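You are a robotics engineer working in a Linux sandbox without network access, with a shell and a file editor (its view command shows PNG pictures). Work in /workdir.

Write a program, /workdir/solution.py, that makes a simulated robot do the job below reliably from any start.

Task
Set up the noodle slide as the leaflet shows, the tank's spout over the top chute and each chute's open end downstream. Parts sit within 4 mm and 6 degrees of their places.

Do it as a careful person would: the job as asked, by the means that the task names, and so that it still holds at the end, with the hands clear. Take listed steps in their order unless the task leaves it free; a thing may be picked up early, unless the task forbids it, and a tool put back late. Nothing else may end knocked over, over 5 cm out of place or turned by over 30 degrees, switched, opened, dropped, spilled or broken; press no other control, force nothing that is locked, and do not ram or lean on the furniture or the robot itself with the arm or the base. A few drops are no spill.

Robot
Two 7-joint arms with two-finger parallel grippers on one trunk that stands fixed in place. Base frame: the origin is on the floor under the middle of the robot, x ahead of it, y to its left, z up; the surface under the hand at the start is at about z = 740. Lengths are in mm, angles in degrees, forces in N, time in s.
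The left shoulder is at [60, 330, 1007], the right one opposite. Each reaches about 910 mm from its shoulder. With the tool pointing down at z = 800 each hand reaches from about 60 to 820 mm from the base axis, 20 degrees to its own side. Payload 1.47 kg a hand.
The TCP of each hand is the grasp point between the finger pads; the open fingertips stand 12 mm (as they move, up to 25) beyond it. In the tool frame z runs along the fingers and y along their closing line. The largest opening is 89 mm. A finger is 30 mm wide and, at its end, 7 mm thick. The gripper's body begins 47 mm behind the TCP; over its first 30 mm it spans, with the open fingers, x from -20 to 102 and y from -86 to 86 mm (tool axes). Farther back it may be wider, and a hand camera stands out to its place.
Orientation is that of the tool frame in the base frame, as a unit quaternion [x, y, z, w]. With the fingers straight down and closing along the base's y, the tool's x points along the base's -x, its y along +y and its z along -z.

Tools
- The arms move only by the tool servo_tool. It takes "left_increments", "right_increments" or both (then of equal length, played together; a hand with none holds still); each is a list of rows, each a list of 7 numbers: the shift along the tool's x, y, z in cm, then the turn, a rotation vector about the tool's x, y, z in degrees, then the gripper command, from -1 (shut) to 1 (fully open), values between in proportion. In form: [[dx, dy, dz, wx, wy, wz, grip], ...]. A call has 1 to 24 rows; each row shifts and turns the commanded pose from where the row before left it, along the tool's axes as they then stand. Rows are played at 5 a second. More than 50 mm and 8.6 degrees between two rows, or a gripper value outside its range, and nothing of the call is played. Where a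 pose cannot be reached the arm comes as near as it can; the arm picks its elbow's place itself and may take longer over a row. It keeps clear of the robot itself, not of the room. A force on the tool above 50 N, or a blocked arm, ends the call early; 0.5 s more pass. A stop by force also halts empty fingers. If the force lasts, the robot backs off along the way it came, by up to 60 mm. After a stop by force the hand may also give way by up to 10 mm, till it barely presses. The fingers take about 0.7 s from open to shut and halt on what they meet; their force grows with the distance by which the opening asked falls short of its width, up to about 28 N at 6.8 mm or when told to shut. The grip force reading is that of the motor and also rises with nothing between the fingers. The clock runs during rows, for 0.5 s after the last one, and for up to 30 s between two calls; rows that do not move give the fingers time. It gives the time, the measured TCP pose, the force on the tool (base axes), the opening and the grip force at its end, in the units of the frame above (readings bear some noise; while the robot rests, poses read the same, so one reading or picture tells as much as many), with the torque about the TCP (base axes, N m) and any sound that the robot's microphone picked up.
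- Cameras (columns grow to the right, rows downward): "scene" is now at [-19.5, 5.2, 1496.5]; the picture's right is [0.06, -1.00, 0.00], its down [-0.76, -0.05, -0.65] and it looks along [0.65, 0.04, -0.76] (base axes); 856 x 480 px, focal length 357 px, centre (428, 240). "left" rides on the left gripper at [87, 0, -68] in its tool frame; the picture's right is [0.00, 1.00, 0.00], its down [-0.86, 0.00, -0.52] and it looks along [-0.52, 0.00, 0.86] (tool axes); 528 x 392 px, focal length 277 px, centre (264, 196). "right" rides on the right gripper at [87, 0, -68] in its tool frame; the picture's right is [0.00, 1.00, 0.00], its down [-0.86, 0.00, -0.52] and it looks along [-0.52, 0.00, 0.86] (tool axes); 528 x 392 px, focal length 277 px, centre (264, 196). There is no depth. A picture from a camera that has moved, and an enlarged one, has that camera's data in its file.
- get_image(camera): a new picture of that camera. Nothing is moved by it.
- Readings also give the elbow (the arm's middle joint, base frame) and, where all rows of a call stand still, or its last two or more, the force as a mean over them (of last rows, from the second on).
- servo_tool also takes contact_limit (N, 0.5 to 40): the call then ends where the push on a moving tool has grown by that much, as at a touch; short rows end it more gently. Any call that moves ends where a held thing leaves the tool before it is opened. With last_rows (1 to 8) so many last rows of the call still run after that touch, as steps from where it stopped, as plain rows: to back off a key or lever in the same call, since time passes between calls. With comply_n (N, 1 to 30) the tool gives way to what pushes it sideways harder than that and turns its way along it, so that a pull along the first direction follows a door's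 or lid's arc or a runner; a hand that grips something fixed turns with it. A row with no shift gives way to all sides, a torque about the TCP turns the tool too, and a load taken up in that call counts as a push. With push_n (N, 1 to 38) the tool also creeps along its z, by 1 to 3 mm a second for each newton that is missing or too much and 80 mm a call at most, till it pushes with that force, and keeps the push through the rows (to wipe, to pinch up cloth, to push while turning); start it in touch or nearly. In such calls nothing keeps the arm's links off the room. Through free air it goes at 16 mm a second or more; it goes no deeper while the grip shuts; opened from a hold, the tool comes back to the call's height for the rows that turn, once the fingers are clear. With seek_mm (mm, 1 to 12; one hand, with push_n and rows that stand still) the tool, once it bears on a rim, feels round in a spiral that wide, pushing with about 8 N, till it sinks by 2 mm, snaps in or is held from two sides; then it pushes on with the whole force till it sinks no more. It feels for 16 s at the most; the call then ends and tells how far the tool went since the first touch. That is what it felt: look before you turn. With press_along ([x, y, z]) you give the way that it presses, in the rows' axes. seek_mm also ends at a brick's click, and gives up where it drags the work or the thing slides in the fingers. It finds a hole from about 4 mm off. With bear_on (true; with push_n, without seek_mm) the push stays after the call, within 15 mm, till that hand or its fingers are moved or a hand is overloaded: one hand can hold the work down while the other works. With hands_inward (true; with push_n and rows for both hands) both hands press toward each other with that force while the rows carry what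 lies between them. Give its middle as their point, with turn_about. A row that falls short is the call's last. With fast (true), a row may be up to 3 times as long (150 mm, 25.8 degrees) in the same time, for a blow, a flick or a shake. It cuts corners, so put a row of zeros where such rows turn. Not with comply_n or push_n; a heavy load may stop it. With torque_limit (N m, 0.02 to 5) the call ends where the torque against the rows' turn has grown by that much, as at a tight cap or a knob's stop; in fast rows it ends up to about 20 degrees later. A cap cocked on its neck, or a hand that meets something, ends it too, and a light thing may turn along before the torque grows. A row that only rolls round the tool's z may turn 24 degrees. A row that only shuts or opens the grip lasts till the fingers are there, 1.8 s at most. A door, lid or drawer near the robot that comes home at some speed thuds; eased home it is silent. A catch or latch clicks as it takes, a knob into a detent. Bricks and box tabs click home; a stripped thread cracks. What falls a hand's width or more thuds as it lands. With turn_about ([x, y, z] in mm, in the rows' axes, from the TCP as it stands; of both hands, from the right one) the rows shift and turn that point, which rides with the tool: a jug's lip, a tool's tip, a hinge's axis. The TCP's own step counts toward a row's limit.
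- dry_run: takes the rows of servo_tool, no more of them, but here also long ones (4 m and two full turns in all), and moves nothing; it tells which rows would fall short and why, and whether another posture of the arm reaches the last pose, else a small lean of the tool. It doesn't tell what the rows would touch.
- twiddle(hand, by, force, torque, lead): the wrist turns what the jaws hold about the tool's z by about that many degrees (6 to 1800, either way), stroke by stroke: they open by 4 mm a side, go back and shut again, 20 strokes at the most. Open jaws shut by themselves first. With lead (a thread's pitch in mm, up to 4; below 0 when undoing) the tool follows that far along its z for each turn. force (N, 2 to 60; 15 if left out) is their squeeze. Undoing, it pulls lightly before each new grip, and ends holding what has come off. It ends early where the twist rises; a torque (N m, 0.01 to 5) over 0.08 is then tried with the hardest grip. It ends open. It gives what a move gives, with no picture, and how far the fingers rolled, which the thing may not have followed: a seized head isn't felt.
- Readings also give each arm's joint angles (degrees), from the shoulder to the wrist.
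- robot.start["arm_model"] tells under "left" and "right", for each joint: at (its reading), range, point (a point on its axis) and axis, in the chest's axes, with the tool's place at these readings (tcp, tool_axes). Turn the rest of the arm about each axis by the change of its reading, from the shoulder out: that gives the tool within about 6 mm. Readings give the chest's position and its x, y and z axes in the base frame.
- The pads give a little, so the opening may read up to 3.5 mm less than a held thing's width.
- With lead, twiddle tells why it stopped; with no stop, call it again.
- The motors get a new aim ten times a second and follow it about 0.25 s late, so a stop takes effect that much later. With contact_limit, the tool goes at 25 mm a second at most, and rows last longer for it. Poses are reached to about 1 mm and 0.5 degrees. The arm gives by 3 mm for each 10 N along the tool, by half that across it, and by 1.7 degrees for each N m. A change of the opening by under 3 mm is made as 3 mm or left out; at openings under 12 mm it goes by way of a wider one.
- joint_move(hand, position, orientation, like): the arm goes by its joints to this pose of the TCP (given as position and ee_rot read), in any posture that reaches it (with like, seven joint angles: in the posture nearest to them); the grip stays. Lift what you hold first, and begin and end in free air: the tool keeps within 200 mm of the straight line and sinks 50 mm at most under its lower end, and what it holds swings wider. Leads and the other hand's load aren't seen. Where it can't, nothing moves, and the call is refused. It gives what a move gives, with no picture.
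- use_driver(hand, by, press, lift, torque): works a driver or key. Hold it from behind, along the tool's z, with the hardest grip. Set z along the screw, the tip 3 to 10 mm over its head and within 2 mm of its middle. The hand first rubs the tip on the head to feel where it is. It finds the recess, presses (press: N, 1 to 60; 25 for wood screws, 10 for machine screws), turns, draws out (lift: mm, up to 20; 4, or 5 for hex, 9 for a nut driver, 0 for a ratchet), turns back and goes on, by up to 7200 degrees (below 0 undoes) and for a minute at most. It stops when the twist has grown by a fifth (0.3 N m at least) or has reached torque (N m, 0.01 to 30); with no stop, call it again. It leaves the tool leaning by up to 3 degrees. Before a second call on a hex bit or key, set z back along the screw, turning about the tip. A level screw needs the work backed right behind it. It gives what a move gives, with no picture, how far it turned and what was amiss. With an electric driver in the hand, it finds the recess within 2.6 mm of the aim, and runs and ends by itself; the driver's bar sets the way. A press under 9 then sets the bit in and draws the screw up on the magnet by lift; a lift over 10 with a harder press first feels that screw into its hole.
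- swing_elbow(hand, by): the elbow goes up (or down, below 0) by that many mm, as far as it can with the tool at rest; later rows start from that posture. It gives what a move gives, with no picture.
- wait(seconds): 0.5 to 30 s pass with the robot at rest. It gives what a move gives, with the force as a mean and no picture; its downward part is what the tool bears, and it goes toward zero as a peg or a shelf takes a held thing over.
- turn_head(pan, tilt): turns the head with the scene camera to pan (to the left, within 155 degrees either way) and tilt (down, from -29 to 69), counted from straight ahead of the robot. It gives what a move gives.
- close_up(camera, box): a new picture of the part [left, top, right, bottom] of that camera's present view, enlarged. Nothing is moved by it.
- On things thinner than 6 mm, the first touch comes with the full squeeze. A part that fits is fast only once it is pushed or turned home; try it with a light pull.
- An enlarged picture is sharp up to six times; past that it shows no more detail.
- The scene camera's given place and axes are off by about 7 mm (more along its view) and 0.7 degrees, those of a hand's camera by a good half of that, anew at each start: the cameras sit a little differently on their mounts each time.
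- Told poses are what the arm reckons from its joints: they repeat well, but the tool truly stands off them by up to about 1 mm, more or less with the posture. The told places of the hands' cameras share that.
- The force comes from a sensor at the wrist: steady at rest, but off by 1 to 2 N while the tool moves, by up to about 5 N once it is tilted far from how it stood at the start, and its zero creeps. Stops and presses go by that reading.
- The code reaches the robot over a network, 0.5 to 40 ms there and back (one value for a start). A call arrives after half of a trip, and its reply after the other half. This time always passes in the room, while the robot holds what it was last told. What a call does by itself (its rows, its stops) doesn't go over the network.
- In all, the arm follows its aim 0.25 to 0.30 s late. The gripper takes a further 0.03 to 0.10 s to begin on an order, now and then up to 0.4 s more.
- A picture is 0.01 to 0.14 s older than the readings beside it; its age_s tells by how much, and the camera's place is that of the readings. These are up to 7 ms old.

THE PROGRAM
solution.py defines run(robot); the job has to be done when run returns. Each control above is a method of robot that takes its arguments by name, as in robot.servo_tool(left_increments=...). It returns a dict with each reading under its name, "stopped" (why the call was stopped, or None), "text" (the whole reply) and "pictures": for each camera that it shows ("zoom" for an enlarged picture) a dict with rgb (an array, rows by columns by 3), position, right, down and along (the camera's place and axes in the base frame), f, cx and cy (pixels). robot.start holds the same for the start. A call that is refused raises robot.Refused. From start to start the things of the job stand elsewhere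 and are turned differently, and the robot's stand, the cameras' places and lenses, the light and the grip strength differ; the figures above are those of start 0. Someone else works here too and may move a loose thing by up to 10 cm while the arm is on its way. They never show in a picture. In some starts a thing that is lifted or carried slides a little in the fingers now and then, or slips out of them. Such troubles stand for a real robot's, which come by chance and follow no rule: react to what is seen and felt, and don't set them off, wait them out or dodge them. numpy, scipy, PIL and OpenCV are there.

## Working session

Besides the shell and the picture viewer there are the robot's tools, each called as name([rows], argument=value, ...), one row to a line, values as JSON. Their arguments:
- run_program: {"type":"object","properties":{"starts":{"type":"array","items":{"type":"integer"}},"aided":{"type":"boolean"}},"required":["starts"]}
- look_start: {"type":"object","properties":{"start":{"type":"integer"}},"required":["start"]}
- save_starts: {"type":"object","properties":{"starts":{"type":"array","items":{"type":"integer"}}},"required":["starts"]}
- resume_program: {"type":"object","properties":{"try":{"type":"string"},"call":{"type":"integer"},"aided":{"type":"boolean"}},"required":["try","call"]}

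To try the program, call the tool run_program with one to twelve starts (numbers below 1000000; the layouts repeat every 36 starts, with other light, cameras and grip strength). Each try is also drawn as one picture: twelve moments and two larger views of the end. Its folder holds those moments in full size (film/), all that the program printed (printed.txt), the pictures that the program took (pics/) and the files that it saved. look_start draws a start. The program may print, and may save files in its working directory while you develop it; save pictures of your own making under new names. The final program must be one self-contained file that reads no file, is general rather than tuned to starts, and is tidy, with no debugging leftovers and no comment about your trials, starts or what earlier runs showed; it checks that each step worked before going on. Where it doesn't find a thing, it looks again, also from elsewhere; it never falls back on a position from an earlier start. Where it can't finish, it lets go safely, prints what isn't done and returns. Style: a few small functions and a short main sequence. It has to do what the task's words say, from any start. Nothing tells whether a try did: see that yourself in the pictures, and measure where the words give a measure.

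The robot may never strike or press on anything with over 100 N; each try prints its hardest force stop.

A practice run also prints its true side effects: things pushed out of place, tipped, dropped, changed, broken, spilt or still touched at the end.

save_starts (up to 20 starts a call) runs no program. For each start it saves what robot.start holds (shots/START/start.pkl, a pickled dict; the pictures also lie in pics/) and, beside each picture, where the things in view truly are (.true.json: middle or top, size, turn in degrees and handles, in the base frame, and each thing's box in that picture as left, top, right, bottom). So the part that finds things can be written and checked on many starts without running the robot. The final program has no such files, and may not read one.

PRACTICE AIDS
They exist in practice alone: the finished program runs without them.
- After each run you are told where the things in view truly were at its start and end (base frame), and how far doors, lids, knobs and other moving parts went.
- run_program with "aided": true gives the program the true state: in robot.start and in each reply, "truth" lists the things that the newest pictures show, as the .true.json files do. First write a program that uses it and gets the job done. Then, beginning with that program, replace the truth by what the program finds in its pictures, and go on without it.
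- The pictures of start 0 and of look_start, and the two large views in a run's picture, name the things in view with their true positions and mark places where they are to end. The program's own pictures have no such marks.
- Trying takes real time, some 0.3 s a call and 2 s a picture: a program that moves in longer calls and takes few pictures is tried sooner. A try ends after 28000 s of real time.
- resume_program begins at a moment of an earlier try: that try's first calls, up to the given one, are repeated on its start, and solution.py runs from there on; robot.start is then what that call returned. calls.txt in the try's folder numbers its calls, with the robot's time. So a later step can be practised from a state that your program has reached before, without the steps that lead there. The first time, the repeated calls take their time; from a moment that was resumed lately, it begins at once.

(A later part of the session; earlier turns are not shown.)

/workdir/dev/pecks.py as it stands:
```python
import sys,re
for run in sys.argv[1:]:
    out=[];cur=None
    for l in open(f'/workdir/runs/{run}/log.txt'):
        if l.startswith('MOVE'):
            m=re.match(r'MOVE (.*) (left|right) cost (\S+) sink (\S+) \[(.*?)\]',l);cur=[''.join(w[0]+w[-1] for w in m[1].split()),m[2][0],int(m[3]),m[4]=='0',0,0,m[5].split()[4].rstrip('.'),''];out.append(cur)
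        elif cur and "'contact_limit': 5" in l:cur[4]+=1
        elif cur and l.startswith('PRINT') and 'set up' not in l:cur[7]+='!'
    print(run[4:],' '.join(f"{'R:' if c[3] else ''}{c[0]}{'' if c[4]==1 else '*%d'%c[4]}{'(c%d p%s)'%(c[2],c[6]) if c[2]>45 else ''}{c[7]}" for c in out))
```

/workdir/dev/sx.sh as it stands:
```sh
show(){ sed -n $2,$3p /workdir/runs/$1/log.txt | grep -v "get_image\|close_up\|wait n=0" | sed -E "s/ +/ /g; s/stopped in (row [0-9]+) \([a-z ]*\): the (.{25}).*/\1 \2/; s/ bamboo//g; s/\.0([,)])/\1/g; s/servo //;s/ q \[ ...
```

run_program(starts=[49,50,51,52,53,54,60,64,72,75], aided=true)

```text
start 49: the program ran to its end; ended at 821 s after 645 calls; force stops 0; side effects: none; picture: runs/029_start49/film.png
truly, at the start (base frame, mm): noodle slide board middle [520.0, 40.0, 754.0], turned -90.0 degrees; short bamboo post middle [695.0, -54.0, 784.0], turned -123.0 degrees; short bamboo post middle [691.0, 113.0, 784.0], turned 19.0 degrees; medium bamboo post middle [598.0, -313.0, 812.0], turned -86.0 degrees; medium bamboo post middle [602.0, -363.0, 812.0], turned -86.0 degrees; long bamboo post middle [645.0, -235.0, 834.0], turned -86.0 degrees; long bamboo post middle [649.0, -284.0, 834.0], turned -86.0 degrees; longest bamboo post middle [652.0, -334.0, 855.0], turned -86.0 degrees; long bamboo chute middle [526.0, 289.0, 766.0], turned -178.0 degrees; short bamboo chute middle [384.0, 533.0, 765.0], turned 42.0 degrees; long bamboo chute middle [573.0, 389.0, 766.0], turned 10.0 degrees; catch pail middle [482.0, -242.0, 762.0], turned -78.0 degrees; woven strainer middle [485.0, -374.0, 760.0], turned -90.0 degrees; dipping cup middle [355.0, -101.0, 765.0], turned 172.0 degrees; dipping cup middle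 [370.0, -255.0, 765.0], turned -12.0 degrees; bamboo water tank middle [527.0, 550.0, 775.0], turned -161.0 degrees
truly, at the end (base frame, mm): noodle slide board middle [520.0, 40.0, 754.0], turned -90.0 degrees; short bamboo post middle [457.0, 70.0, 790.0], turned -32.0 degrees; short bamboo post middle [458.0, -70.0, 790.0], turned -11.0 degrees; medium bamboo post middle [502.0, -96.0, 812.0], turned -56.0 degrees; medium bamboo post middle [572.0, -95.0, 812.0], turned 4.0 degrees; long bamboo post middle [582.0, -40.0, 834.0], turned -116.0 degrees; long bamboo post middle [582.0, 100.0, 834.0], turned -41.0 degrees; longest bamboo post middle [582.0, 189.0, 855.0], turned -41.0 degrees; long bamboo chute middle [458.0, 0.0, 850.0], turned 90.0 degrees; short bamboo chute middle [538.0, -95.0, 894.0], turned 180.0 degrees; long bamboo chute middle [582.0, 30.0, 938.0], turned -90.0 degrees; catch pail middle [473.0, 159.0, 786.0], turned -31.0 degrees; woven strainer middle [472.0, 158.0, 803.0], turned 1.0 degrees; dipping cup middle [523.0, -16.0, 789.0], turned -173.0 degrees; dipping cup middle [522.0, 58.0, 789.0], turned 49.0 degrees; bamboo water tank middle [582.0, 172.0, 989.0], turned -91.0 degrees
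the tank is not where it was
The noodle slide is set up.

start 50: the program ran to its end; ended at 817 s after 646 calls; force stops 0; side effects: none; picture: runs/029_start50/film.png
truly, at the start (base frame, mm): noodle slide board middle [530.0, 59.0, 754.0], turned -93.0 degrees; short bamboo post middle [712.0, -87.0, 784.0], turned 137.0 degrees; short bamboo post middle [413.0, -340.0, 784.0], turned 129.0 degrees; medium bamboo post middle [650.0, -301.0, 812.0], turned -95.0 degrees; medium bamboo post middle [646.0, -351.0, 812.0], turned -95.0 degrees; long bamboo post middle [708.0, -231.0, 834.0], turned -95.0 degrees; long bamboo post middle [704.0, -281.0, 834.0], turned -95.0 degrees; longest bamboo post middle [700.0, -331.0, 855.0], turned -95.0 degrees; long bamboo chute middle [560.0, 295.0, 766.0], turned 180.0 degrees; short bamboo chute middle [548.0, 542.0, 765.0], turned -67.0 degrees; long bamboo chute middle [505.0, 381.0, 766.0], turned 179.0 degrees; catch pail middle [536.0, -252.0, 762.0], turned -89.0 degrees; woven strainer middle [522.0, -422.0, 760.0], turned -84.0 degrees; dipping cup middle [425.0, -196.0, 765.0], turned -101.0 degrees; dipping cup middle [706.0, -468.0, 765.0], turned -153.0 degrees; bamboo water tank middle [785.0, 466.0, 775.0], turned -136.0 degrees
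truly, at the end (base frame, mm): noodle slide board middle [530.0, 59.0, 754.0], turned -93.0 degrees; short bamboo post middle [470.0, 92.0, 790.0], turned 163.0 degrees; short bamboo post middle [462.0, -48.0, 790.0], turned 170.0 degrees; medium bamboo post middle [505.0, -75.0, 812.0], turned -69.0 degrees; medium bamboo post middle [575.0, -79.0, 812.0], turned -8.0 degrees; long bamboo post middle [595.0, 116.0, 834.0], turned -114.0 degrees; long bamboo post middle [588.0, -24.0, 834.0], turned -69.0 degrees; longest bamboo post middle [602.0, 205.0, 855.0], turned -53.0 degrees; long bamboo chute middle [591.0, 46.0, 938.0], turned -94.0 degrees; short bamboo chute middle [540.0, -78.0, 894.0], turned 177.0 degrees; long bamboo chute middle [466.0, 23.0, 850.0], turned 86.0 degrees; catch pail middle [489.0, 180.0, 786.0], turned -48.0 degrees; woven strainer middle [489.0, 180.0, 803.0], turned -12.0 degrees; dipping cup middle [530.0, 4.0, 789.0], turned -84.0 degrees; dipping cup middle [534.0, 78.0, 789.0], turned -65.0 degrees; bamboo water tank middle [600.0, 187.0, 989.0], turned -93.0 degrees
stopped in row 8 (right hand): the force on the tool changed by as much as was asked; the commanded pose now lies on the row's line, as far along as the tool got
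The noodle slide is set up.

start 51: the program ran to its end; ended at 874 s after 690 calls; force stops 0; side effects: none; picture: runs/029_start51/film.png
truly, at the start (base frame, mm): noodle slide board middle [566.0, 65.0, 754.0], turned -88.0 degrees; short bamboo post middle [809.0, -413.0, 784.0], turned 42.0 degrees; short bamboo post middle [674.0, -428.0, 784.0], turned 51.0 degrees; medium bamboo post middle [637.0, -308.0, 812.0], turned -85.0 degrees; medium bamboo post middle [642.0, -358.0, 812.0], turned -85.0 degrees; long bamboo post middle [682.0, -228.0, 834.0], turned -85.0 degrees; long bamboo post middle [687.0, -278.0, 834.0], turned -85.0 degrees; longest bamboo post middle [692.0, -328.0, 855.0], turned -85.0 degrees; long bamboo chute middle [563.0, 307.0, 766.0], turned -177.0 degrees; short bamboo chute middle [501.0, 499.0, 765.0], turned 180.0 degrees; long bamboo chute middle [551.0, 386.0, 766.0], turned -178.0 degrees; catch pail middle [522.0, -245.0, 762.0], turned 105.0 degrees; woven strainer middle [524.0, -487.0, 760.0], turned -1.0 degrees; dipping cup middle [386.0, -241.0, 765.0], turned 177.0 degrees; dipping cup middle [400.0, -120.0, 765.0], turned -2.0 degrees; bamboo water tank middle [762.0, 550.0, 775.0], turned 39.0 degrees
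truly, at the end (base frame, mm): noodle slide board middle [566.0, 65.0, 754.0], turned -88.0 degrees; short bamboo post middle [503.0, 93.0, 790.0], turned 88.0 degrees; short bamboo post middle [507.0, -47.0, 790.0], turned 98.0 degrees; medium bamboo post middle [553.0, -71.0, 812.0], turned -83.0 degrees; medium bamboo post middle [624.0, -69.0, 812.0], turned -128.0 degrees; long bamboo post middle [631.0, -14.0, 834.0], turned -112.0 degrees; long bamboo post middle [627.0, 127.0, 834.0], turned 7.0 degrees; longest bamboo post middle [624.0, 216.0, 855.0], turned -8.0 degrees; long bamboo chute middle [629.0, 56.0, 938.0], turned -88.0 degrees; short bamboo chute middle [588.0, -69.0, 894.0], turned -178.0 degrees; long bamboo chute middle [504.0, 22.0, 850.0], turned 92.0 degrees; catch pail middle [515.0, 181.0, 786.0], turned 167.0 degrees; woven strainer middle [516.0, 181.0, 803.0], turned 91.0 degrees; dipping cup middle [568.0, 83.0, 789.0], turned -121.0 degrees; dipping cup middle [570.0, 10.0, 789.0], turned 30.0 degrees; bamboo water tank middle [625.0, 200.0, 989.0], turned -88.0 degrees
The noodle slide is set up.

start 52: the program ran to its end; ended at 743 s after 591 calls; force stops 0; side effects: none; picture: runs/029_start52/film.png
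truly, at the start (base frame, mm): noodle slide board middle [479.0, 82.0, 754.0], turned -99.0 degrees; short bamboo post middle [672.0, 177.0, 784.0], turned -41.0 degrees; short bamboo post middle [713.0, -301.0, 784.0], turned -123.0 degrees; medium bamboo post middle [594.0, -265.0, 812.0], turned -90.0 degrees; medium bamboo post middle [594.0, -315.0, 812.0], turned -90.0 degrees; long bamboo post middle [646.0, -190.0, 834.0], turned -90.0 degrees; long bamboo post middle [646.0, -240.0, 834.0], turned -90.0 degrees; longest bamboo post middle [646.0, -290.0, 855.0], turned -90.0 degrees; long bamboo chute middle [504.0, 361.0, 766.0], turned 180.0 degrees; short bamboo chute middle [443.0, 576.0, 765.0], turned -109.0 degrees; long bamboo chute middle [510.0, 423.0, 766.0], turned 180.0 degrees; catch pail middle [356.0, -408.0, 762.0], turned -92.0 degrees; woven strainer middle [491.0, -337.0, 760.0], turned -96.0 degrees; dipping cup middle [494.0, -211.0, 765.0], turned 126.0 degrees; dipping cup middle [509.0, -463.0, 765.0], turned -33.0 degrees; bamboo water tank middle [569.0, 518.0, 775.0], turned 176.0 degrees
truly, at the end (base frame, mm): noodle slide board middle [479.0, 82.0, 754.0], turned -99.0 degrees; short bamboo post middle [399.0, -16.0, 790.0], turned -65.0 degrees; short bamboo post middle [422.0, 121.0, 790.0], turned -87.0 degrees; medium bamboo post middle [439.0, -49.0, 812.0], turned -54.0 degrees; medium bamboo post middle [509.0, -60.0, 812.0], turned 5.0 degrees; long bamboo post middle [527.0, -7.0, 834.0], turned -115.0 degrees; long bamboo post middle [550.0, 131.0, 834.0], turned -54.0 degrees; longest bamboo post middle [563.0, 219.0, 855.0], turned -39.0 degrees; long bamboo chute middle [410.0, 53.0, 850.0], turned 81.0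 degrees; short bamboo chute middle [474.0, -55.0, 894.0], turned 171.0 degrees; long bamboo chute middle [538.0, 61.0, 938.0], turned -99.0 degrees; catch pail middle [450.0, 206.0, 786.0], turned -27.0 degrees; woven strainer middle [449.0, 205.0, 803.0], turned -60.0 degrees; dipping cup middle [484.0, 100.0, 789.0], turned 176.0 degrees; dipping cup middle [472.0, 26.0, 789.0], turned 34.0 degrees; bamboo water tank middle [561.0, 202.0, 989.0], turned -99.0 degrees
The noodle slide is set up.

start 53: the program ran to its end; ended at 926 s after 713 calls; force stops 0; side effects: none; picture: runs/029_start53/film.png
truly, at the start (base frame, mm): noodle slide board middle [614.0, 160.0, 754.0], turned -91.0 degrees; short bamboo post middle [758.0, 3.0, 784.0], turned -96.0 degrees; short bamboo post middle [478.0, -224.0, 784.0], turned -75.0 degrees; medium bamboo post middle [658.0, -196.0, 812.0], turned -77.0 degrees; medium bamboo post middle [669.0, -245.0, 812.0], turned -77.0 degrees; long bamboo post middle [691.0, -111.0, 834.0], turned -77.0 degrees; long bamboo post middle [703.0, -160.0, 834.0], turned -77.0 degrees; longest bamboo post middle [714.0, -208.0, 855.0], turned -77.0 degrees; long bamboo chute middle [792.0, 468.0, 766.0], turned -1.0 degrees; short bamboo chute middle [499.0, 464.0, 765.0], turned 121.0 degrees; long bamboo chute middle [672.0, 646.0, 766.0], turned -28.0 degrees; catch pail middle [465.0, -122.0, 762.0], turned 83.0 degrees; woven strainer middle [554.0, -392.0, 760.0], turned -20.0 degrees; dipping cup middle [420.0, -291.0, 765.0], turned 180.0 degrees; dipping cup middle [449.0, 69.0, 765.0], turned 167.0 degrees; bamboo water tank middle [458.0, 641.0, 775.0], turned 161.0 degrees
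truly, at the end (base frame, mm): noodle slide board middle [614.0, 160.0, 754.0], turned -91.0 degrees; short bamboo post middle [552.0, 191.0, 790.0], turned -52.0 degrees; short bamboo post middle [550.0, 51.0, 790.0], turned -45.0 degrees; medium bamboo post middle [594.0, 26.0, 812.0], turned -108.0 degrees; medium bamboo post middle [665.0, 24.0, 812.0], turned -138.0 degrees; long bamboo post middle [677.0, 219.0, 834.0], turned -47.0 degrees; long bamboo post middle [675.0, 79.0, 834.0], turned 12.0 degrees; longest bamboo post middle [679.0, 308.0, 855.0], turned -3.0 degrees; long bamboo chute middle [676.0, 149.0, 938.0], turned -91.0 degrees; short bamboo chute middle [630.0, 25.0, 894.0], turned 179.0 degrees; long bamboo chute middle [551.0, 121.0, 850.0], turned 89.0 degrees; catch pail middle [570.0, 278.0, 786.0], turned 128.0 degrees; woven strainer middle [571.0, 277.0, 803.0], turned 83.0 degrees; dipping cup middle [615.0, 105.0, 789.0], turned -123.0 degrees; dipping cup middle [618.0, 177.0, 789.0], turned 179.0 degrees; bamboo water tank middle [677.0, 290.0, 989.0], turned -92.0 degrees
the medium post is not where it was
The noodle slide is set up.

start 54: the program ran to its end; ended at 812 s after 639 calls; force stops 0; side effects: none; picture: runs/029_start54/film.png
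truly, at the start (base frame, mm): noodle slide board middle [595.0, 154.0, 754.0], turned 87.0 degrees; short bamboo post middle [760.0, -197.0, 784.0], turned 95.0 degrees; short bamboo post middle [722.0, -149.0, 784.0], turned -58.0 degrees; medium bamboo post middle [587.0, -190.0, 812.0], turned -87.0 degrees; medium bamboo post middle [589.0, -240.0, 812.0], turned -87.0 degrees; long bamboo post middle [635.0, -112.0, 834.0], turned -87.0 degrees; long bamboo post middle [637.0, -162.0, 834.0], turned -87.0 degrees; longest bamboo post middle [640.0, -212.0, 855.0], turned -87.0 degrees; long bamboo chute middle [531.0, 407.0, 766.0], turned -179.0 degrees; short bamboo chute middle [438.0, 623.0, 765.0], turned -98.0 degrees; long bamboo chute middle [558.0, 580.0, 766.0], turned 96.0 degrees; catch pail middle [473.0, -146.0, 762.0], turned -88.0 degrees; woven strainer middle [471.0, -289.0, 760.0], turned -93.0 degrees; dipping cup middle [365.0, -33.0, 765.0], turned 161.0 degrees; dipping cup middle [396.0, 70.0, 765.0], turned -160.0 degrees; bamboo water tank middle [684.0, 569.0, 775.0], turned -119.0 degrees
truly, at the end (base frame, mm): noodle slide board middle [595.0, 154.0, 754.0], turned 87.0 degrees; short bamboo post middle [664.0, 261.0, 790.0], turned 151.0 degrees; short bamboo post middle [655.0, 120.0, 790.0], turned -32.0 degrees; medium bamboo post middle [620.0, 288.0, 812.0], turned -31.0 degrees; medium bamboo post middle [550.0, 292.0, 812.0], turned -105.0 degrees; long bamboo post middle [530.0, 98.0, 834.0], turned -106.0 degrees; long bamboo post middle [539.0, 237.0, 834.0], turned -60.0 degrees; longest bamboo post middle [523.0, 9.0, 855.0], turned -60.0 degrees; long bamboo chute middle [533.0, 167.0, 938.0], turned 86.0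 degrees; short bamboo chute middle [585.0, 289.0, 894.0], turned -3.0 degrees; long bamboo chute middle [659.0, 190.0, 850.0], turned -94.0 degrees; catch pail middle [635.0, 33.0, 786.0], turned -62.0 degrees; woven strainer middle [637.0, 33.0, 803.0], turned -66.0 degrees; dipping cup middle [597.0, 209.0, 789.0], turned 142.0 degrees; dipping cup middle [593.0, 136.0, 789.0], turned -133.0 degrees; bamboo water tank middle [523.0, 26.0, 989.0], turned 87.0 degrees
The noodle slide is set up.

start 60: the program ran to its end; ended at 776 s after 629 calls; force stops 0; side effects: none; picture: runs/029_start60/film.png
truly, at the start (base frame, mm): noodle slide board middle [520.0, 90.0, 754.0], turned -90.0 degrees; short bamboo post middle [703.0, -277.0, 784.0], turned 113.0 degrees; short bamboo post middle [681.0, -90.0, 784.0], turned 178.0 degrees; medium bamboo post middle [585.0, -262.0, 812.0], turned -91.0 degrees; medium bamboo post middle [585.0, -312.0, 812.0], turned -91.0 degrees; long bamboo post middle [638.0, -187.0, 834.0], turned -91.0 degrees; long bamboo post middle [638.0, -237.0, 834.0], turned -91.0 degrees; longest bamboo post middle [637.0, -287.0, 855.0], turned -91.0 degrees; long bamboo chute middle [511.0, 346.0, 766.0], turned 180.0 degrees; short bamboo chute middle [441.0, 574.0, 765.0], turned -169.0 degrees; long bamboo chute middle [515.0, 415.0, 766.0], turned -3.0 degrees; catch pail middle [462.0, -208.0, 762.0], turned 94.0 degrees; woven strainer middle [707.0, -424.0, 760.0], turned -172.0 degrees; dipping cup middle [328.0, -215.0, 765.0], turned -18.0 degrees; dipping cup middle [354.0, -27.0, 765.0], turned 34.0 degrees; bamboo water tank middle [639.0, 530.0, 775.0], turned -2.0 degrees
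truly, at the end (base frame, mm): noodle slide board middle [520.0, 90.0, 754.0], turned -90.0 degrees; short bamboo post middle [458.0, 119.0, 790.0], turned 54.0 degrees; short bamboo post middle [457.0, -21.0, 790.0], turned -167.0 degrees; medium bamboo post middle [503.0, -45.0, 812.0], turned -75.0 degrees; medium bamboo post middle [573.0, -45.0, 812.0], turned -135.0 degrees; long bamboo post middle [582.0, 10.0, 834.0], turned -120.0 degrees; long bamboo post middle [582.0, 150.0, 834.0], turned -60.0 degrees; longest bamboo post middle [582.0, 240.0, 855.0], turned -46.0 degrees; long bamboo chute middle [458.0, 50.0, 850.0], turned 89.0 degrees; short bamboo chute middle [539.0, -45.0, 894.0], turned -180.0 degrees; long bamboo chute middle [581.0, 79.0, 938.0], turned -90.0 degrees; catch pail middle [472.0, 208.0, 786.0], turned 109.0 degrees; woven strainer middle [472.0, 210.0, 803.0], turned -98.0 degrees; dipping cup middle [523.0, 108.0, 789.0], turned 13.0 degrees; dipping cup middle [522.0, 35.0, 789.0], turned 49.0 degrees; bamboo water tank middle [582.0, 222.0, 989.0], turned -90.0 degrees
The noodle slide is set up.

start 64: the program ran to its end; ended at 788 s after 627 calls; force stops 0; side effects: none; picture: runs/029_start64/film.png
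truly, at the start (base frame, mm): noodle slide board middle [531.0, 111.0, 754.0], turned 90.0 degrees; short bamboo post middle [467.0, -415.0, 784.0], turned -17.0 degrees; medium bamboo post middle [541.0, -311.0, 812.0], turned -88.0 degrees; medium bamboo post middle [542.0, -361.0, 812.0], turned -88.0 degrees; long bamboo post middle [590.0, -234.0, 834.0], turned -88.0 degrees; long bamboo post middle [592.0, -284.0, 834.0], turned -88.0 degrees; longest bamboo post middle [593.0, -334.0, 855.0], turned -88.0 degrees; long bamboo chute middle [561.0, 350.0, 766.0], turned -179.0 degrees; short bamboo chute middle [365.0, 581.0, 765.0], turned 30.0 degrees; long bamboo chute middle [642.0, 427.0, 766.0], turned 179.0 degrees; catch pail middle [415.0, -163.0, 762.0], turned -99.0 degrees; woven strainer middle [439.0, -324.0, 760.0], turned -89.0 degrees; dipping cup middle [308.0, -164.0, 765.0], turned 10.0 degrees; dipping cup middle [298.0, -252.0, 765.0], turned -92.0 degrees; bamboo water tank middle [382.0, 448.0, 775.0], turned 168.0 degrees; tank lid middle [316.0, -368.0, 754.0], turned -110.0 degrees
truly, at the end (base frame, mm): noodle slide board middle [531.0, 111.0, 754.0], turned 90.0 degrees; short bamboo post middle [591.0, 221.0, 790.0], turned 120.0 degrees; short bamboo post middle [593.0, 81.0, 790.0], turned 43.0 degrees; medium bamboo post middle [546.0, 246.0, 812.0], turned -58.0 degrees; medium bamboo post middle [476.0, 245.0, 812.0], turned 30.0 degrees; long bamboo post middle [470.0, 51.0, 834.0], turned -101.0 degrees; long bamboo post middle [468.0, 190.0, 834.0], turned -27.0 degrees; longest bamboo post middle [469.0, -39.0, 855.0], turned -57.0 degrees; long bamboo chute middle [592.0, 151.0, 850.0], turned -89.0 degrees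; short bamboo chute middle [511.0, 246.0, 894.0], turned 1.0 degrees; long bamboo chute middle [469.0, 121.0, 938.0], turned 90.0 degrees; catch pail middle [579.0, -6.0, 786.0], turned -97.0 degrees; woven strainer middle [580.0, -6.0, 803.0], turned -58.0 degrees; dipping cup middle [529.0, 95.0, 789.0], turned 55.0 degrees; dipping cup middle [529.0, 167.0, 789.0], turned -166.0 degrees; bamboo water tank middle [468.0, -22.0, 989.0], turned 91.0 degrees
The noodle slide is set up.

start 72: the program ran to its end; ended at 908 s after 725 calls; force stops 0; side effects: none; picture: runs/029_start72/film.png
truly, at the start (base frame, mm): noodle slide board middle [580.0, 82.0, 754.0], turned -82.0 degrees; short bamboo post middle [751.0, -139.0, 784.0], turned 142.0 degrees; medium bamboo post middle [635.0, -306.0, 812.0], turned -95.0 degrees; medium bamboo post middle [631.0, -356.0, 812.0], turned -95.0 degrees; long bamboo post middle [693.0, -236.0, 834.0], turned -95.0 degrees; long bamboo post middle [689.0, -286.0, 834.0], turned -95.0 degrees; longest bamboo post middle [685.0, -336.0, 855.0], turned -95.0 degrees; long bamboo chute middle [778.0, 443.0, 766.0], turned -77.0 degrees; short bamboo chute middle [536.0, 504.0, 765.0], turned -94.0 degrees; long bamboo chute middle [447.0, 436.0, 766.0], turned 88.0 degrees; catch pail middle [539.0, -235.0, 762.0], turned -89.0 degrees; woven strainer middle [528.0, -423.0, 760.0], turned 7.0 degrees; dipping cup middle [437.0, -181.0, 765.0], turned 80.0 degrees; dipping cup middle [425.0, -284.0, 765.0], turned 149.0 degrees; bamboo water tank middle [643.0, 546.0, 775.0], turned 40.0 degrees; tank lid middle [411.0, -452.0, 754.0], turned 3.0 degrees
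truly, at the end (base frame, mm): noodle slide board middle [580.0, 82.0, 754.0], turned -82.0 degrees; short bamboo post middle [533.0, -35.0, 790.0], turned 116.0 degrees; short bamboo post middle [513.0, 102.0, 790.0], turned 179.0 degrees; medium bamboo post middle [582.0, -54.0, 812.0], turned -87.0 degrees; medium bamboo post middle [651.0, -44.0, 812.0], turned -147.0 degrees; long bamboo post middle [653.0, 12.0, 834.0], turned -117.0 degrees; long bamboo post middle [632.0, 151.0, 834.0], turned 18.0 degrees; longest bamboo post middle [620.0, 239.0, 855.0], turned -12.0 degrees; long bamboo chute middle [643.0, 81.0, 938.0], turned -82.0 degrees; short bamboo chute middle [616.0, -49.0, 894.0], turned -172.0 degrees; long bamboo chute middle [522.0, 33.0, 850.0], turned 98.0 degrees; catch pail middle [515.0, 192.0, 786.0], turned -50.0 degrees; woven strainer middle [515.0, 192.0, 803.0], turned 119.0 degrees; dipping cup middle [590.0, 27.0, 789.0], turned 104.0 degrees; dipping cup middle [580.0, 101.0, 789.0], turned -128.0 degrees; bamboo water tank middle [623.0, 222.0, 989.0], turned -82.0 degrees
stopped in row 7 (right hand): the force on the tool changed by as much as was asked; the commanded pose now lies on the row's line, as far along as the tool got
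The noodle slide is set up.

start 75: the program ran to its end; ended at 1073 s after 821 calls; force stops 0; side effects: none; picture: runs/029_start75/film.png
truly, at the start (base frame, mm): noodle slide board middle [529.0, 124.0, 754.0], turned -91.0 degrees; short bamboo post middle [430.0, -378.0, 784.0], turned -155.0 degrees; short bamboo post middle [379.0, -12.0, 784.0], turned 159.0 degrees; medium bamboo post middle [642.0, -254.0, 812.0], turned -82.0 degrees; medium bamboo post middle [649.0, -303.0, 812.0], turned -82.0 degrees; long bamboo post middle [684.0, -172.0, 834.0], turned -82.0 degrees; long bamboo post middle [690.0, -222.0, 834.0], turned -82.0 degrees; longest bamboo post middle [697.0, -272.0, 855.0], turned -82.0 degrees; long bamboo chute middle [510.0, 398.0, 766.0], turned -174.0 degrees; short bamboo chute middle [411.0, 640.0, 765.0], turned 42.0 degrees; long bamboo chute middle [497.0, 486.0, 766.0], turned 180.0 degrees; catch pail middle [526.0, -144.0, 762.0], turned -94.0 degrees; woven strainer middle [473.0, -281.0, 760.0], turned 12.0 degrees; dipping cup middle [363.0, -107.0, 765.0], turned 121.0 degrees; dipping cup middle [350.0, -234.0, 765.0], turned 86.0 degrees; bamboo water tank middle [658.0, 575.0, 775.0], turned -48.0 degrees
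truly, at the end (base frame, mm): noodle slide board middle [529.0, 124.0, 754.0], turned -91.0 degrees; short bamboo post middle [466.0, 14.0, 790.0], turned -110.0 degrees; short bamboo post middle [467.0, 154.0, 790.0], turned -104.0 degrees; medium bamboo post middle [511.0, -10.0, 812.0], turned -76.0 degrees; medium bamboo post middle [581.0, -11.0, 812.0], turned -143.0 degrees; long bamboo post middle [592.0, 183.0, 834.0], turned -52.0 degrees; long bamboo post middle [591.0, 43.0, 834.0], turned -128.0 degrees; longest bamboo post middle [592.0, 273.0, 855.0], turned 9.0 degrees; long bamboo chute middle [467.0, 84.0, 850.0], turned 89.0 degrees; short bamboo chute middle [546.0, -10.0, 894.0], turned -180.0 degrees; long bamboo chute middle [591.0, 113.0, 938.0], turned -90.0 degrees; catch pail middle [484.0, 242.0, 786.0], turned -45.0 degrees; woven strainer middle [485.0, 241.0, 803.0], turned 70.0 degrees; dipping cup middle [530.0, 70.0, 789.0], turned 151.0 degrees; dipping cup middle [532.0, 144.0, 789.0], turned 146.0 degrees; bamboo water tank middle [592.0, 256.0, 989.0], turned -90.0 degrees
stopped in row 9 (left hand): the held thing left the tool; the commanded pose is now the measured one
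stopped in row 6 (left hand): the held thing left the tool; the commanded pose is now the measured one
stopped in row 9 (right hand): the held thing left the tool; the commanded pose is now the measured one
The noodle slide is set up.
```

```bash
cd /workdir/dev; python3 pecks.py $(cd ../runs; ls -d 029_*) 2>&1 | cut -c1-220; for r in 50 72 75; do echo == $r; sh sx.sh 029_start$r 1 3000 | grep -B5 -A1 "^PRINT [rs]" | cut -c1-200; done
```

```text
start49 pl sr cp cp stpt ltpt mmpt mmpt lgpt lgpt stpt lgce stce lgce tk*0! tk R:ld(c48 p-0) ld
start50 pl sr cp cp*0! cp stpt ltpt mmpt mmpt lgpt lgpt stpt lgce stce lgce tk R:ld(c50 p-0) ld
start51 pl sr cp cp stpt mmpt mmpt lgpt lgpt stpt R:ltpt ltpt lgce stce lgce tk R:ld(c54 p-0) ld
start52 pl sr cp cp stpt ltpt mmpt mmpt lgpt lgpt stpt lgce(c57 p-0) stce lgce tk ld
start53 pl sr cp cp stpt mmpt mmpt*0! stpt mmpt lgpt lgpt R:ltpt ltpt lgce stce lgce tk R:ld(c86 p-0) ld(c57 p13)
start54 pl sr cp cp ltpt lgpt lgpt mmpt mmpt stpt(c57 p12) R:stpt stpt lgce stce lgce tk ld
start60 pl sr cp cp stpt mmpt mmpt lgpt ltpt lgpt stpt lgce stce lgce tk R:ld(c46 p-0) ld
start64 pl sr cp cp ltpt stpt lgpt mmpt mmpt lgpt stpt lgce stce lgce tk ld
start72 pl*0! pl sr cp cp stpt mmpt mmpt lgpt stpt lgpt R:ltpt ltpt lgce stce lgce tk R:ld(c50 p-0) ld
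start75 pl*0! pl sr cp cp stpt mmpt mmpt lgpt lgpt stpt R:ltpt ltpt lgce stce lgce tk*0! R:tk(c127 p60) tk R:ld*0(c47 p-0)! ld
== 50
 c146 t=234.7 n=9 r [424.2, -196.7, 883.4] F [0.3, -0.3, 0.0] w 76.1 
 c147 t=235.4 n=1 r [421.8, -194.9, 860.2] F [0.5, 0.1, 0.2] w 76.1 
 FIT22 follow_thing cup sup 1.00 n36 [0.8] d [ 1.6 -1.37 -0.06 0. 0. 0. ] at [ 424.2 -197.1 739.9] tilt 0.0 sh [0. 0. 0.]
 c150 t=239.8 n=8 r [425.1, -197.2, 805.3] F [-0.5, 0.6, 1.6] w 76.3 {'contact_limit': 6} row 8 force on the tool changed
 T [('dipping cup', (448, -261, 765), -95, 0)]
PRINT row 8 force on the tool changed
 c151 t=240.7 n=1 r [424.5, -196.9, 806.1] F [0.2, 0.3, 3.0] w 76.3 
== 72
 c61 t=145.4 n=18 r [525.2, -189.9, 1149.2] F [0, -0.2, -0.2] w 32.0 
 c62 t=147.6 n=8 r [525.7, -188.8, 859.9] F [0, -0.2, 0.3] w 32.0 
 FIT2 follow_thing pail sup 1.00 n66 [1.] d [ 2.16 0.24 -0.03 0. 0. 0. ] at [ 539.4 -235.1 740.2] tilt 0.0 sh [0. 0. 0.]
 c65 t=151.6 n=8 r [527.7, -190.1, 809.6] F [-0.1, -0.3, 0.9] w 32.0 {'contact_limit': 6} row 7 force on the tool changed
 T [('catch pail', (562, -184, 762), -88, 0)]
PRINT row 7 force on the tool changed
 c66 t=152.3 n=1 r [527.6, -188.8, 809.7] F [-0.1, -0.3, 0.1] w 32.0 
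== 75
 FIT4 measure_load pail sup 0.91 n116 [0.9] d [ 1.74 -0.43 -1.86 2.24 0.3 -0.59] at [ 529.4 -143.3 770. ] tilt 2.9 sh [ 1.3 -0.2 0.2]
 c58 t=126.8 n=1 l [559.6, -111.5, 850.3] F [-0.3, 0, -0.1] w 6.7 
 T [('catch pail', (528, -144, 822), -93, 3)]
 c59 t=129.1 n=13 l [543.3, 176.8, 848.1] F [-0.5, 0, 0.3] w 0.0 row 9 held thing left the tool;
 T [('catch pail', (549, 35, 791), -74, 5)]
PRINT row 9 held thing left the tool;
 c60 t=129.8 n=1 l [543.5, 176.8, 848.2] F [-0.2, 0.2, 0.2] w 0.0 
--
 c616 t=781.7 n=4 l [644.9, 587.7, 831.7] F [0, -0.5, -0.4] w 50.5 
 T [('bamboo water tank', (658, 575, 807), -48, 0)]
 FIT101 measure_load tank sup 0.81 n189 [0.7 1. 1. ] d [ 1.74 0.55 -1.12 0.04 0.02 -0.12] at [647. 587.9 772.3] tilt 0.0 sh [1.8 0.1 0.9]
 c620 t=784.6 n=6 l [645.1, 588.5, 1054.4] F [-0.3, -0.3, -0.3] w 4.9 row 6 held thing left the tool;
 T [('bamboo water tank', (689, 439, 797), 56, 129)]
PRINT row 6 held thing left the tool;
 c621 t=785.4 n=1 l [645, 588.7, 1054.9] F [0, -0.2, 0.3] w 0.0 
--
 FIT119 follow_thing lid sup 0.90 n31 [0.5 1. ] d [ 0.75 -0.21 -0.12 0. 0. 0. ] at [ 400.8 -442.8 739.7] tilt 0.0 sh [0. 0. 0.]
 c757 t=1006.3 n=1 r [400, -442.4, 779.1] F [0.2, -0.6, 0.0] w 15.7 
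 c758 t=1007.6 n=4 r [399.7, -442.4, 811.3] F [0.6, -0.3, -0.7] w 15.7 
 FIT120 measure_load lid sup 0.68 n63 [0.6 0.7] d [-0.68 -0.4 0.74 -0.19 -0.24 -0. ] at [ 399.8 -442.3 771.1] tilt 0.3 sh [-0.1 0.3 -0.1]
 c762 t=1011.2 n=9 r [468.7, -160.1, 812.4] F [0.5, -0.1, -0.7] w 0.0 row 9 held thing left the tool;
PRINT row 9 held thing left the tool;
 c763 t=1011.9 n=1 r [468.6, -160, 812.4] F [0.2, -0.3, -0.3] w 0.0 
```

```bash
cd /workdir/dev; cat rh.py resumehook.py drophook.py s2.py s5.py; grep -n "TOPPLED" p?_*.py; sed -n 1003,1016p ../runs/027_start37/log.txt | cut -c1-170
```

```text
"python3 rh.py RUN CALL -> resumehook.py"
import pickle,sys
run,call=sys.argv[1],int(sys.argv[2])
S=pickle.load(open(f'/workdir/runs/{run}/states.pkl','rb'))
s=[s for s in S if s[0]<=call][-1]
things=[(n,p.tolist()) for n,p in s[1]];ground=[p[:2,3].tolist() for n,p in S[0][1]]
cams={n:(g.tolist(),e.tolist()) for n,(g,e) in s[2].items()}
open('resumehook.py','w').write(f'''
def get_ready(self):
    K = {{k.name: k for k in SEARCH_ORDER + TOPPLED}}
    for c in [self.camera] + [a.camera for a in self.arms.values()]:
        g, e = {cams}[c.name]; c.gains, c.error = np.float32(g), np.array(e)
    self.things = [Thing(K[n], np.array(p)) for n, p in {things}]
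    self.ground = [np.array(p) for p in {ground}]
    for arm in self.arms.values(): arm.rise()
    self.park()
    self.overview = View(self.robot.get_image(camera="scene")["pictures"]["scene"], self.camera)
Bench.get_ready = get_ready
''')

def get_ready(self):
    K = {k.name: k for k in SEARCH_ORDER + TOPPLED}
    for c in [self.camera] + [a.camera for a in self.arms.values()]:
        g, e = {'scene': ([0.9424976706504822, 1.0060161352157593, 1.057145595550537], [[0.9999937915494557, -0.0030493446202179034, -0.001765887859174251, 4.75479158942426], [0.003045535124265384, 0.9999930382620679, -0.002155955288373879, 4.45250844307418], [0.001772449816185781, 0.0021505638297316266, 0.9999961167408921, 4.663869191315143], [0.0, 0.0, 0.0, 1.0]]), 'left': ([0.9141532182693481, 1.0195953845977783, 1.0800861120224], [[0.9999695463467486, 0.001975321930213946, 0.007550131280304134, 2.5428246587193555], [-0.001995009287683853, 0.9999946275872832, 0.0026009103238640624, -1.0420118486023546], [-0.007544953082681579, -0.0026158936986703696, 0.9999681148832383, 5.227458928960482], [0.0, 0.0, 0.0, 1.0]]), 'right': ([0.941859245300293, 1.0071967840194702, 1.0570905208587646], [[0.9999915375588834, -0.0038621812679600714, -0.0014171684705252233, 2.3468231004024624], [0.0038621409127870088, 0.9999925414188915, -3.1211476827509467e-05, -1.4422309893536889], [0.0014172784448403903, 2.5737908371894625e-05, 0.9999989953291802, -8.053839736204258], [0.0, 0.0, 0.0, 1.0]])}[c.name]; c.gains, c.error = np.float32(g), np.array(e)
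    self.things = [Thing(K[n], np.array(p)) for n, p in [('board', [[-0.028483079215711544, 0.9995942747927239, 0.0, 463.22953656428604], [-0.9995942747927238, -0.028483079215711544, 0.0, 29.861519890116924], [0.0, 0.0, 1.0, 740.0], [0.0, 0.0, 0.0, 1.0]]), ('leaflet', [[0.9992318078718219, -0.039189209448653575, 0.0, 691.9693717937205], [0.039189209448653575, 0.9992318078718219, 0.0, 128.04404068458288], [0.0, 0.0, 1.0, 740.1884001429452], [0.0, 0.0, 0.0, 1.0]]), ('rack', [[0.006890228998455183, -0.9999762620904302, 0.0, 568.2269224182687], [0.9999762620904302, 0.006890228998455183, 0.0, -290.6153855868671], [0.0, 0.0, 1.0, 739.9592129936202], [0.0, 0.0, 0.0, 1.0]]), ('tin', [[1.0, 0.0, 0.0, 870.5552423772655], [0.0, 1.0, 0.0, 586.8241549693137], [0.0, 0.0, 1.0, 739.9887352926058], [0.0, 0.0, 0.0, 1.0]]), ('long chute', [[-0.9888292120268404, 0.14905297528857994, 0.0, 413.838908527715], [-0.14905297528857997, -0.9888292120268404, 0.0, 393.5628954669103], [0.0, 0.0, 0.9999999999999999, 740.1730066479649], [0.0, 0.0, 0.0, 1.0]]), ('long chute', [[-0.9979193033447771, -0.06447529768736773, 0.0, 492.68522069847035], [0.06447529768736773, -0.9979193033447771, 0.0, 296.395870844128], [0.0, 0.0, 1.0, 740.2688697131414], [0.0, 0.0, 0.0, 1.0]]), ('short chute', [[0.7625422146176483, -0.6469384599218169, 0.0, 415.53752513700374], [0.6469384599218169, 0.7625422146176483, 0.0, 547.7714098343164], [0.0, 0.0, 1.0, 740.1105479923299], [0.0, 0.0, 0.0, 1.0]]), ('pail', [[0.9994892446559299, 0.031935362108421815, -0.0011757823444171812, 418.97564069775575], [-0.03193478724619619, 0.9994898272865755, 0.0005044939943664871, 149.07799507929337], [0.001191293690739721, -0.0004666879623460045, 0.9999991815105083, 763.953681403044], [0.0, 0.0, 0.0, 1.0]]), ('cup', [[0.8798884737462473, -0.475126114148077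, -0.007172825318398683, 466.2999699455218], [0.47513029800645507, 0.8799146076251303, -0.001217868715856822, 48.569169349939756], [0.006890115006109954, -0.0023364379854604383, 0.999973533336129, 763.5191755895889], [0.0, 0.0, 0.0, 1.0]]), ('cup', [[0.5309981525917264, -0.8473690301586178, -0.002586246743320444, 463.9807636759576], [0.8473526402255254, 0.5309617905871125, 0.008548686411292292, -26.143510949960096], [-0.005870693911733143, -0.006730799697709486, 0.9999601148487993, 763.4539071540507], [0.0, 0.0, 0.0, 1.0]]), ('longest post', [[0.7288434099194464, -0.6846804204079264, -7.567707289911495e-05, 529.2649609959573], [0.6846802446160078, 0.7288432940252175, -0.0006445052629996093, 178.77394084129094], [0.000496436861519902, 0.00041792881681135887, 0.9999997894429509, 745.8777601589434], [0.0, 0.0, 0.0, 1.0]]), ('long post', [[0.9557390218433417, 0.2942140295409816, 0.0010133840290899936, 526.3465032213968], [-0.2942131491999525, 0.9557393749206222, -0.0009327723113464223, 88.7060107647309], [-0.001242965718882504, 0.0005933359899012785, 0.9999990514938636, 745.8291318428672], [0.0, 0.0, 0.0, 1.0]]), ('long post', [[0.8796195929301327, -0.4756773448795536, -0.0006597740260750497, 523.484558444911], [0.4756766276016096, 0.8796196570039106, -0.001002479866011013, -51.9313406181791], [0.0010572071634755529, 0.0005679618479587387, 0.9999992798659172, 745.8088093455881], [0.0, 0.0, 0.0, 1.0]]), ('medium post', [[0.025404364359708664, -0.9996770759518396, 0.0006017373687483805, 511.91987032634364], [0.9996762894615645, 0.025403497680712997, -0.0014066250196078773, -106.34099421648382], [0.001390884552710945, 0.0006372769945362927, 0.999998829658412, 746.722968891722], [0.0, 0.0, 0.0, 1.0]]), ('medium post', [[0.8824971960681628, -0.47031756385778895, -0.0002967468665393801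, 442.2087520791226], [0.470317119486224, 0.8824969652696311, -0.0009557238463030805, -104.36052138938686], [0.0007113719202883517, 0.0007038584830906101, 0.9999994992664862, 746.6501499270929], [0.0, 0.0, 0.0, 1.0]]), ('short post', [[0.9722517177753679, -0.23389080007858684, 0.004657351333768643, 397.17020335810923], [0.23388937412177693, 0.9722628387659265, 0.0008561703963696295, -77.96960731379158], [-0.004728420007910652, 0.0002568918499415923, 0.9999887879625491, 745.9185668422664], [0.0, 0.0, 0.0, 1.0]]), ('short post', [[-0.4788734407251724, -0.8778830188740833, 0.0012778656273749896, 402.14868913926244], [0.8778836848304923, -0.4788739184070397, -7.859978413572023e-05, 61.62532524031271], [0.0006809379359586883, 0.0010841780366088588, 0.99999918044042, 746.0089762519383], [0.0, 0.0, 0.0, 1.0]]), ('tank', [[-0.999946421737544, 0.01035150492835268, 0.0, 622.3550002230927], [-0.01035150492835268, -0.999946421737544, 0.0, 471.46575847021586], [0.0, 0.0, 1.0, 739.9120578041288], [0.0, 0.0, 0.0, 1.0]]), ('lid', [[1.0, 0.0, 0.0, 401.03116030160464], [0.0, 1.0, 0.0, -253.26822937038037], [0.0, 0.0, 1.0, 739.9729914113465], [0.0, 0.0, 0.0, 1.0]]), ('strainer', [[0.2871799241946871, -0.957759245373226, -0.01499730114527523, 419.1142004460157], [0.9578162205597354, 0.28730248237578465, -0.006735818686344005, 150.95530059143752], [0.01076005446997844, -0.012430266401830323, 0.9998648457191512, 782.691134871072], [0.0, 0.0, 0.0, 1.0]])]]
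    self.ground = [np.array(p) for p in [[463.22953656428604, 29.861519890116924], [691.9693717937205, 128.04404068458288], [568.2269224182687, -290.6153855868671], [870.5552423772655, 586.8241549693137], [413.838908527715, 393.5628954669103], [492.68522069847035, 296.395870844128], [415.53752513700374, 547.7714098343164], [764.1908475257992, -293.6377445798182], [404.54440068409855, -381.5358530092276], [287.9974839256333, -57.14147322463731], [273.49544442489054, -332.89265063375774], [593.9018225633912, -340.75467661914763], [594.4641577562808, -240.8906021621529], [594.1772584158416, -290.83995161574205], [542.4269008833288, -365.93759492544194], [542.5499848509342, -315.8034659034315], [491.6031666192915, -238.26336745922674], [665.0219094597827, -116.45758238460877], [622.3550002230927, 471.46575847021586], [401.03116030160464, -253.26822937038037]]]
    for arm in self.arms.values(): arm.rise()
    self.park()
    self.overview = View(self.robot.get_image(camera="scene")["pictures"]["scene"], self.camera)
Bench.get_ready = get_ready

# ---- development: makes things fall from the hand while they are lifted
_carry = carry
DONE = set()
def carry(bench, arm, goal, height):
    global RNG
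    if 'RNG' not in globals(): RNG = np.random.default_rng(int(abs(bench.board.pose[0, 3]) * 1000) % 99991)
    name = arm.load.kind.name
    if name not in DONE and 'toppled' not in name and RNG.random() < DROP_P.get(name.split()[-1], 0):
        DONE.add(name); h = RNG.uniform(*DROP_H.get(name.split()[-1], (20, 90))); log('DROP', name, h)
        arm.follow([raised(arm.pose, h)])
        kick = frame(apply(frame(yaw=RNG.uniform(0, 360)), (RNG.uniform(5, 30), 0, 20)))
        arm.grip = 1.0
        arm.follow([kick @ arm.pose @ frame(roll=RNG.uniform(-16, 16), pitch=RNG.uniform(-8, 8))], step=25); arm.follow([arm.pose] * 3); arm.open_to(0)
        raise Trouble('dropped ' + name)
    DONE.add(name)
    return _carry(bench, arm, goal, height)
DROP_P = {'cup': .7, 'tank': .7, 'lid': .9, 'chute': .6, 'pail': .3, 'strainer': .5}
DROP_H = {'chute': (60, 170), 'tank': (60, 180), 'lid': (80, 220)}
from fv import *
ims=[]
for run,lo,hi,p in (('023_start24',464,469,(494,352,761)),('019_start80',456,466,(450,248,767))):
    V,arms,sc,S=load3(run,lo,hi)
    B=Bench.__new__(Bench);B.things=[t for t in things_at(S,lo) if not(t.kind is LONG_CHUTE and norm(t.middle-p)<70 and abs(t.pose[1,3]-415)>5)]
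    B.arms=arms;B.failures=[];B.ground=[t.pose[:2,3] for t in things_at(S,S[0][0])]
    t0=time.time();n=len(B.things)
    B.search(LONG_CHUTE,V,V);print('standing',len(B.things)-n)
    B.search(LONG_CHUTE,V,V,True);print(time.time()-t0)
    for t in B.things[n:]:
        print(t.kind.name,t.certainty,t.support,t.in_sight,t.colours,t.middle,tilt(t.pose),heading(t.pose[:3,0]))
        W,*_=load3(run,lo,hi+40)
        ims+=[crop2(v,t,B.others(t),size=480) for v in W if v.pixels(t.middle[None])[2][0]][:2]
        t0=time.time()
        for m in sorted(rightings(B,t),key=lambda m:m.cost)[:3]:print(m.cost,m.arm.side,m.arm.polar(m.take).round(),m.goal[:3,3].round(),tilt(m.goal),heading(m.goal[:3,0]))
        print(time.time()-t0)
mont(ims,'/workdir/pics/m.png',4)
from fv import *
V,arms,sc,S=load3('019_start80',456,457)
T,G=pickle.load(open('b80.pkl','rb'))
B=Bench.__new__(Bench);B.things=[Thing(KINDS[n],p) for n,p in T];B.arms=arms;B.failures=[];B.ground=G
t=B.things[-1]
print(len(list(free_spots(B,t,(450,0),lying(t.kind,roll=25)))))
t0=time.time()
for m in sorted(rightings(B,t),key=lambda m:m.cost)[:8]:print(m.cost,m.arm.side,m.arm.polar(m.take).round(),m.goal[:3,3].round(),tilt(m.goal),heading(m.goal[:3,0]))
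print(time.time()-t0)
print([(t.kind.name,t.pose[:2,3].round()) for t in B.things])
p1_shapes.py:368:TOPPLED = [toppled_kind("toppled long chute", 250, 70, LONG_CHUTE),
p4_plan.py:77:         **{kind: foot_grip(kind) for kind in TOPPLED},
p4_plan.py:113:    in_the_way = held is None and not (thing.kind in TOPPLED and tilt(thing.pose) < 30)
p5_bench.py:30:    if kind in TOPPLED:
p5_bench.py:224:        models = [kind, *(model for model in TOPPLED if fallen and model.upright is kind)]
p5_bench.py:225:        alike = [*CHUTES, *TOPPLED] if kind in CHUTES else [kind]
p6_job.py:56:    moves = [move for kind in TOPPLED for thing in bench.all(kind) for move in rightings(bench, thing)]
p6_job.py:205:    if arm.load.kind in TOPPLED:
p6_job.py:217:    if thing.kind in TOPPLED:
DROP lid 119.35775680486579
  c665 t=833.6 servo n=3 l [405.1, -306.4, 934.5] q [ 36  57  55  57 -48  73  20] F [-0.1, 0.1, -0.4] w 15.6    
  c666 t=835.3 servo n=2 l [392.3, -318.1, 954.9] q [ 34  53  55  64 -50  66  25] F [0.3, 0.4, 0.3] w 88.7    
  c667 t=836.5 servo n=3 l [392.3, -318.0, 954.6] q [ 34  53  55  64 -50  66  25] F [0.0, 0.2, 0.0] w 88.7    
  c668 t=837.8 servo n=1 l [392.4, -318.0, 954.6] q [ 34  53  55  64 -50  66  25] F [0.2, 0.8, 0.1] w 0.0    
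PRINT dropped lid
  c669 t=838.5 servo n=1 l [392.4, -318.0, 954.6] q [ 34  53  55  64 -50  66  25] F [0.1, 0.4, 0.1] w 0.0    
  c670 t=839.5 servo n=1 l [392.4, -318.0, 954.6] q [ 34  53  55  64 -50  66  25] F [0.1, 0.5, 0.2] w 40.1    
  c671 t=841.1 servo n=5 l [392.1, -318.0, 1023.8] q [ 39  51  55  52 -47  75  21] F [0.4, 0.3, -0.3] w 40.1    
  c672 t=842.1 wait n=0 r [229.6, -678.8, 1150.2] q [-45 -16 -16 103  -4  93   4] F [-0.4, -0.2, -0.1] w 34.4    
  c673 get_image {'camera': 'left'}
  c674 t=844.3 servo n=4 l [371.4, -278.3, 1149.2] q [ 45  44  53  37 -43  92  15] F [0.2, 0.7, 0.0] w 40.1    
  c675 t=849.6 servo n=24 l [589.9, 418.8, 1149.4] q [-60  13  59  80 -13  86   9] F [0.1, 0.1, -0.1] w 40.1    
  c676 t=853.9 servo n=18 l [234.5, 680.8, 1148.5] q [-97 -17  27 102   7  93  -7] F [0.0, 0.6, 0.3] w 40.1    
```

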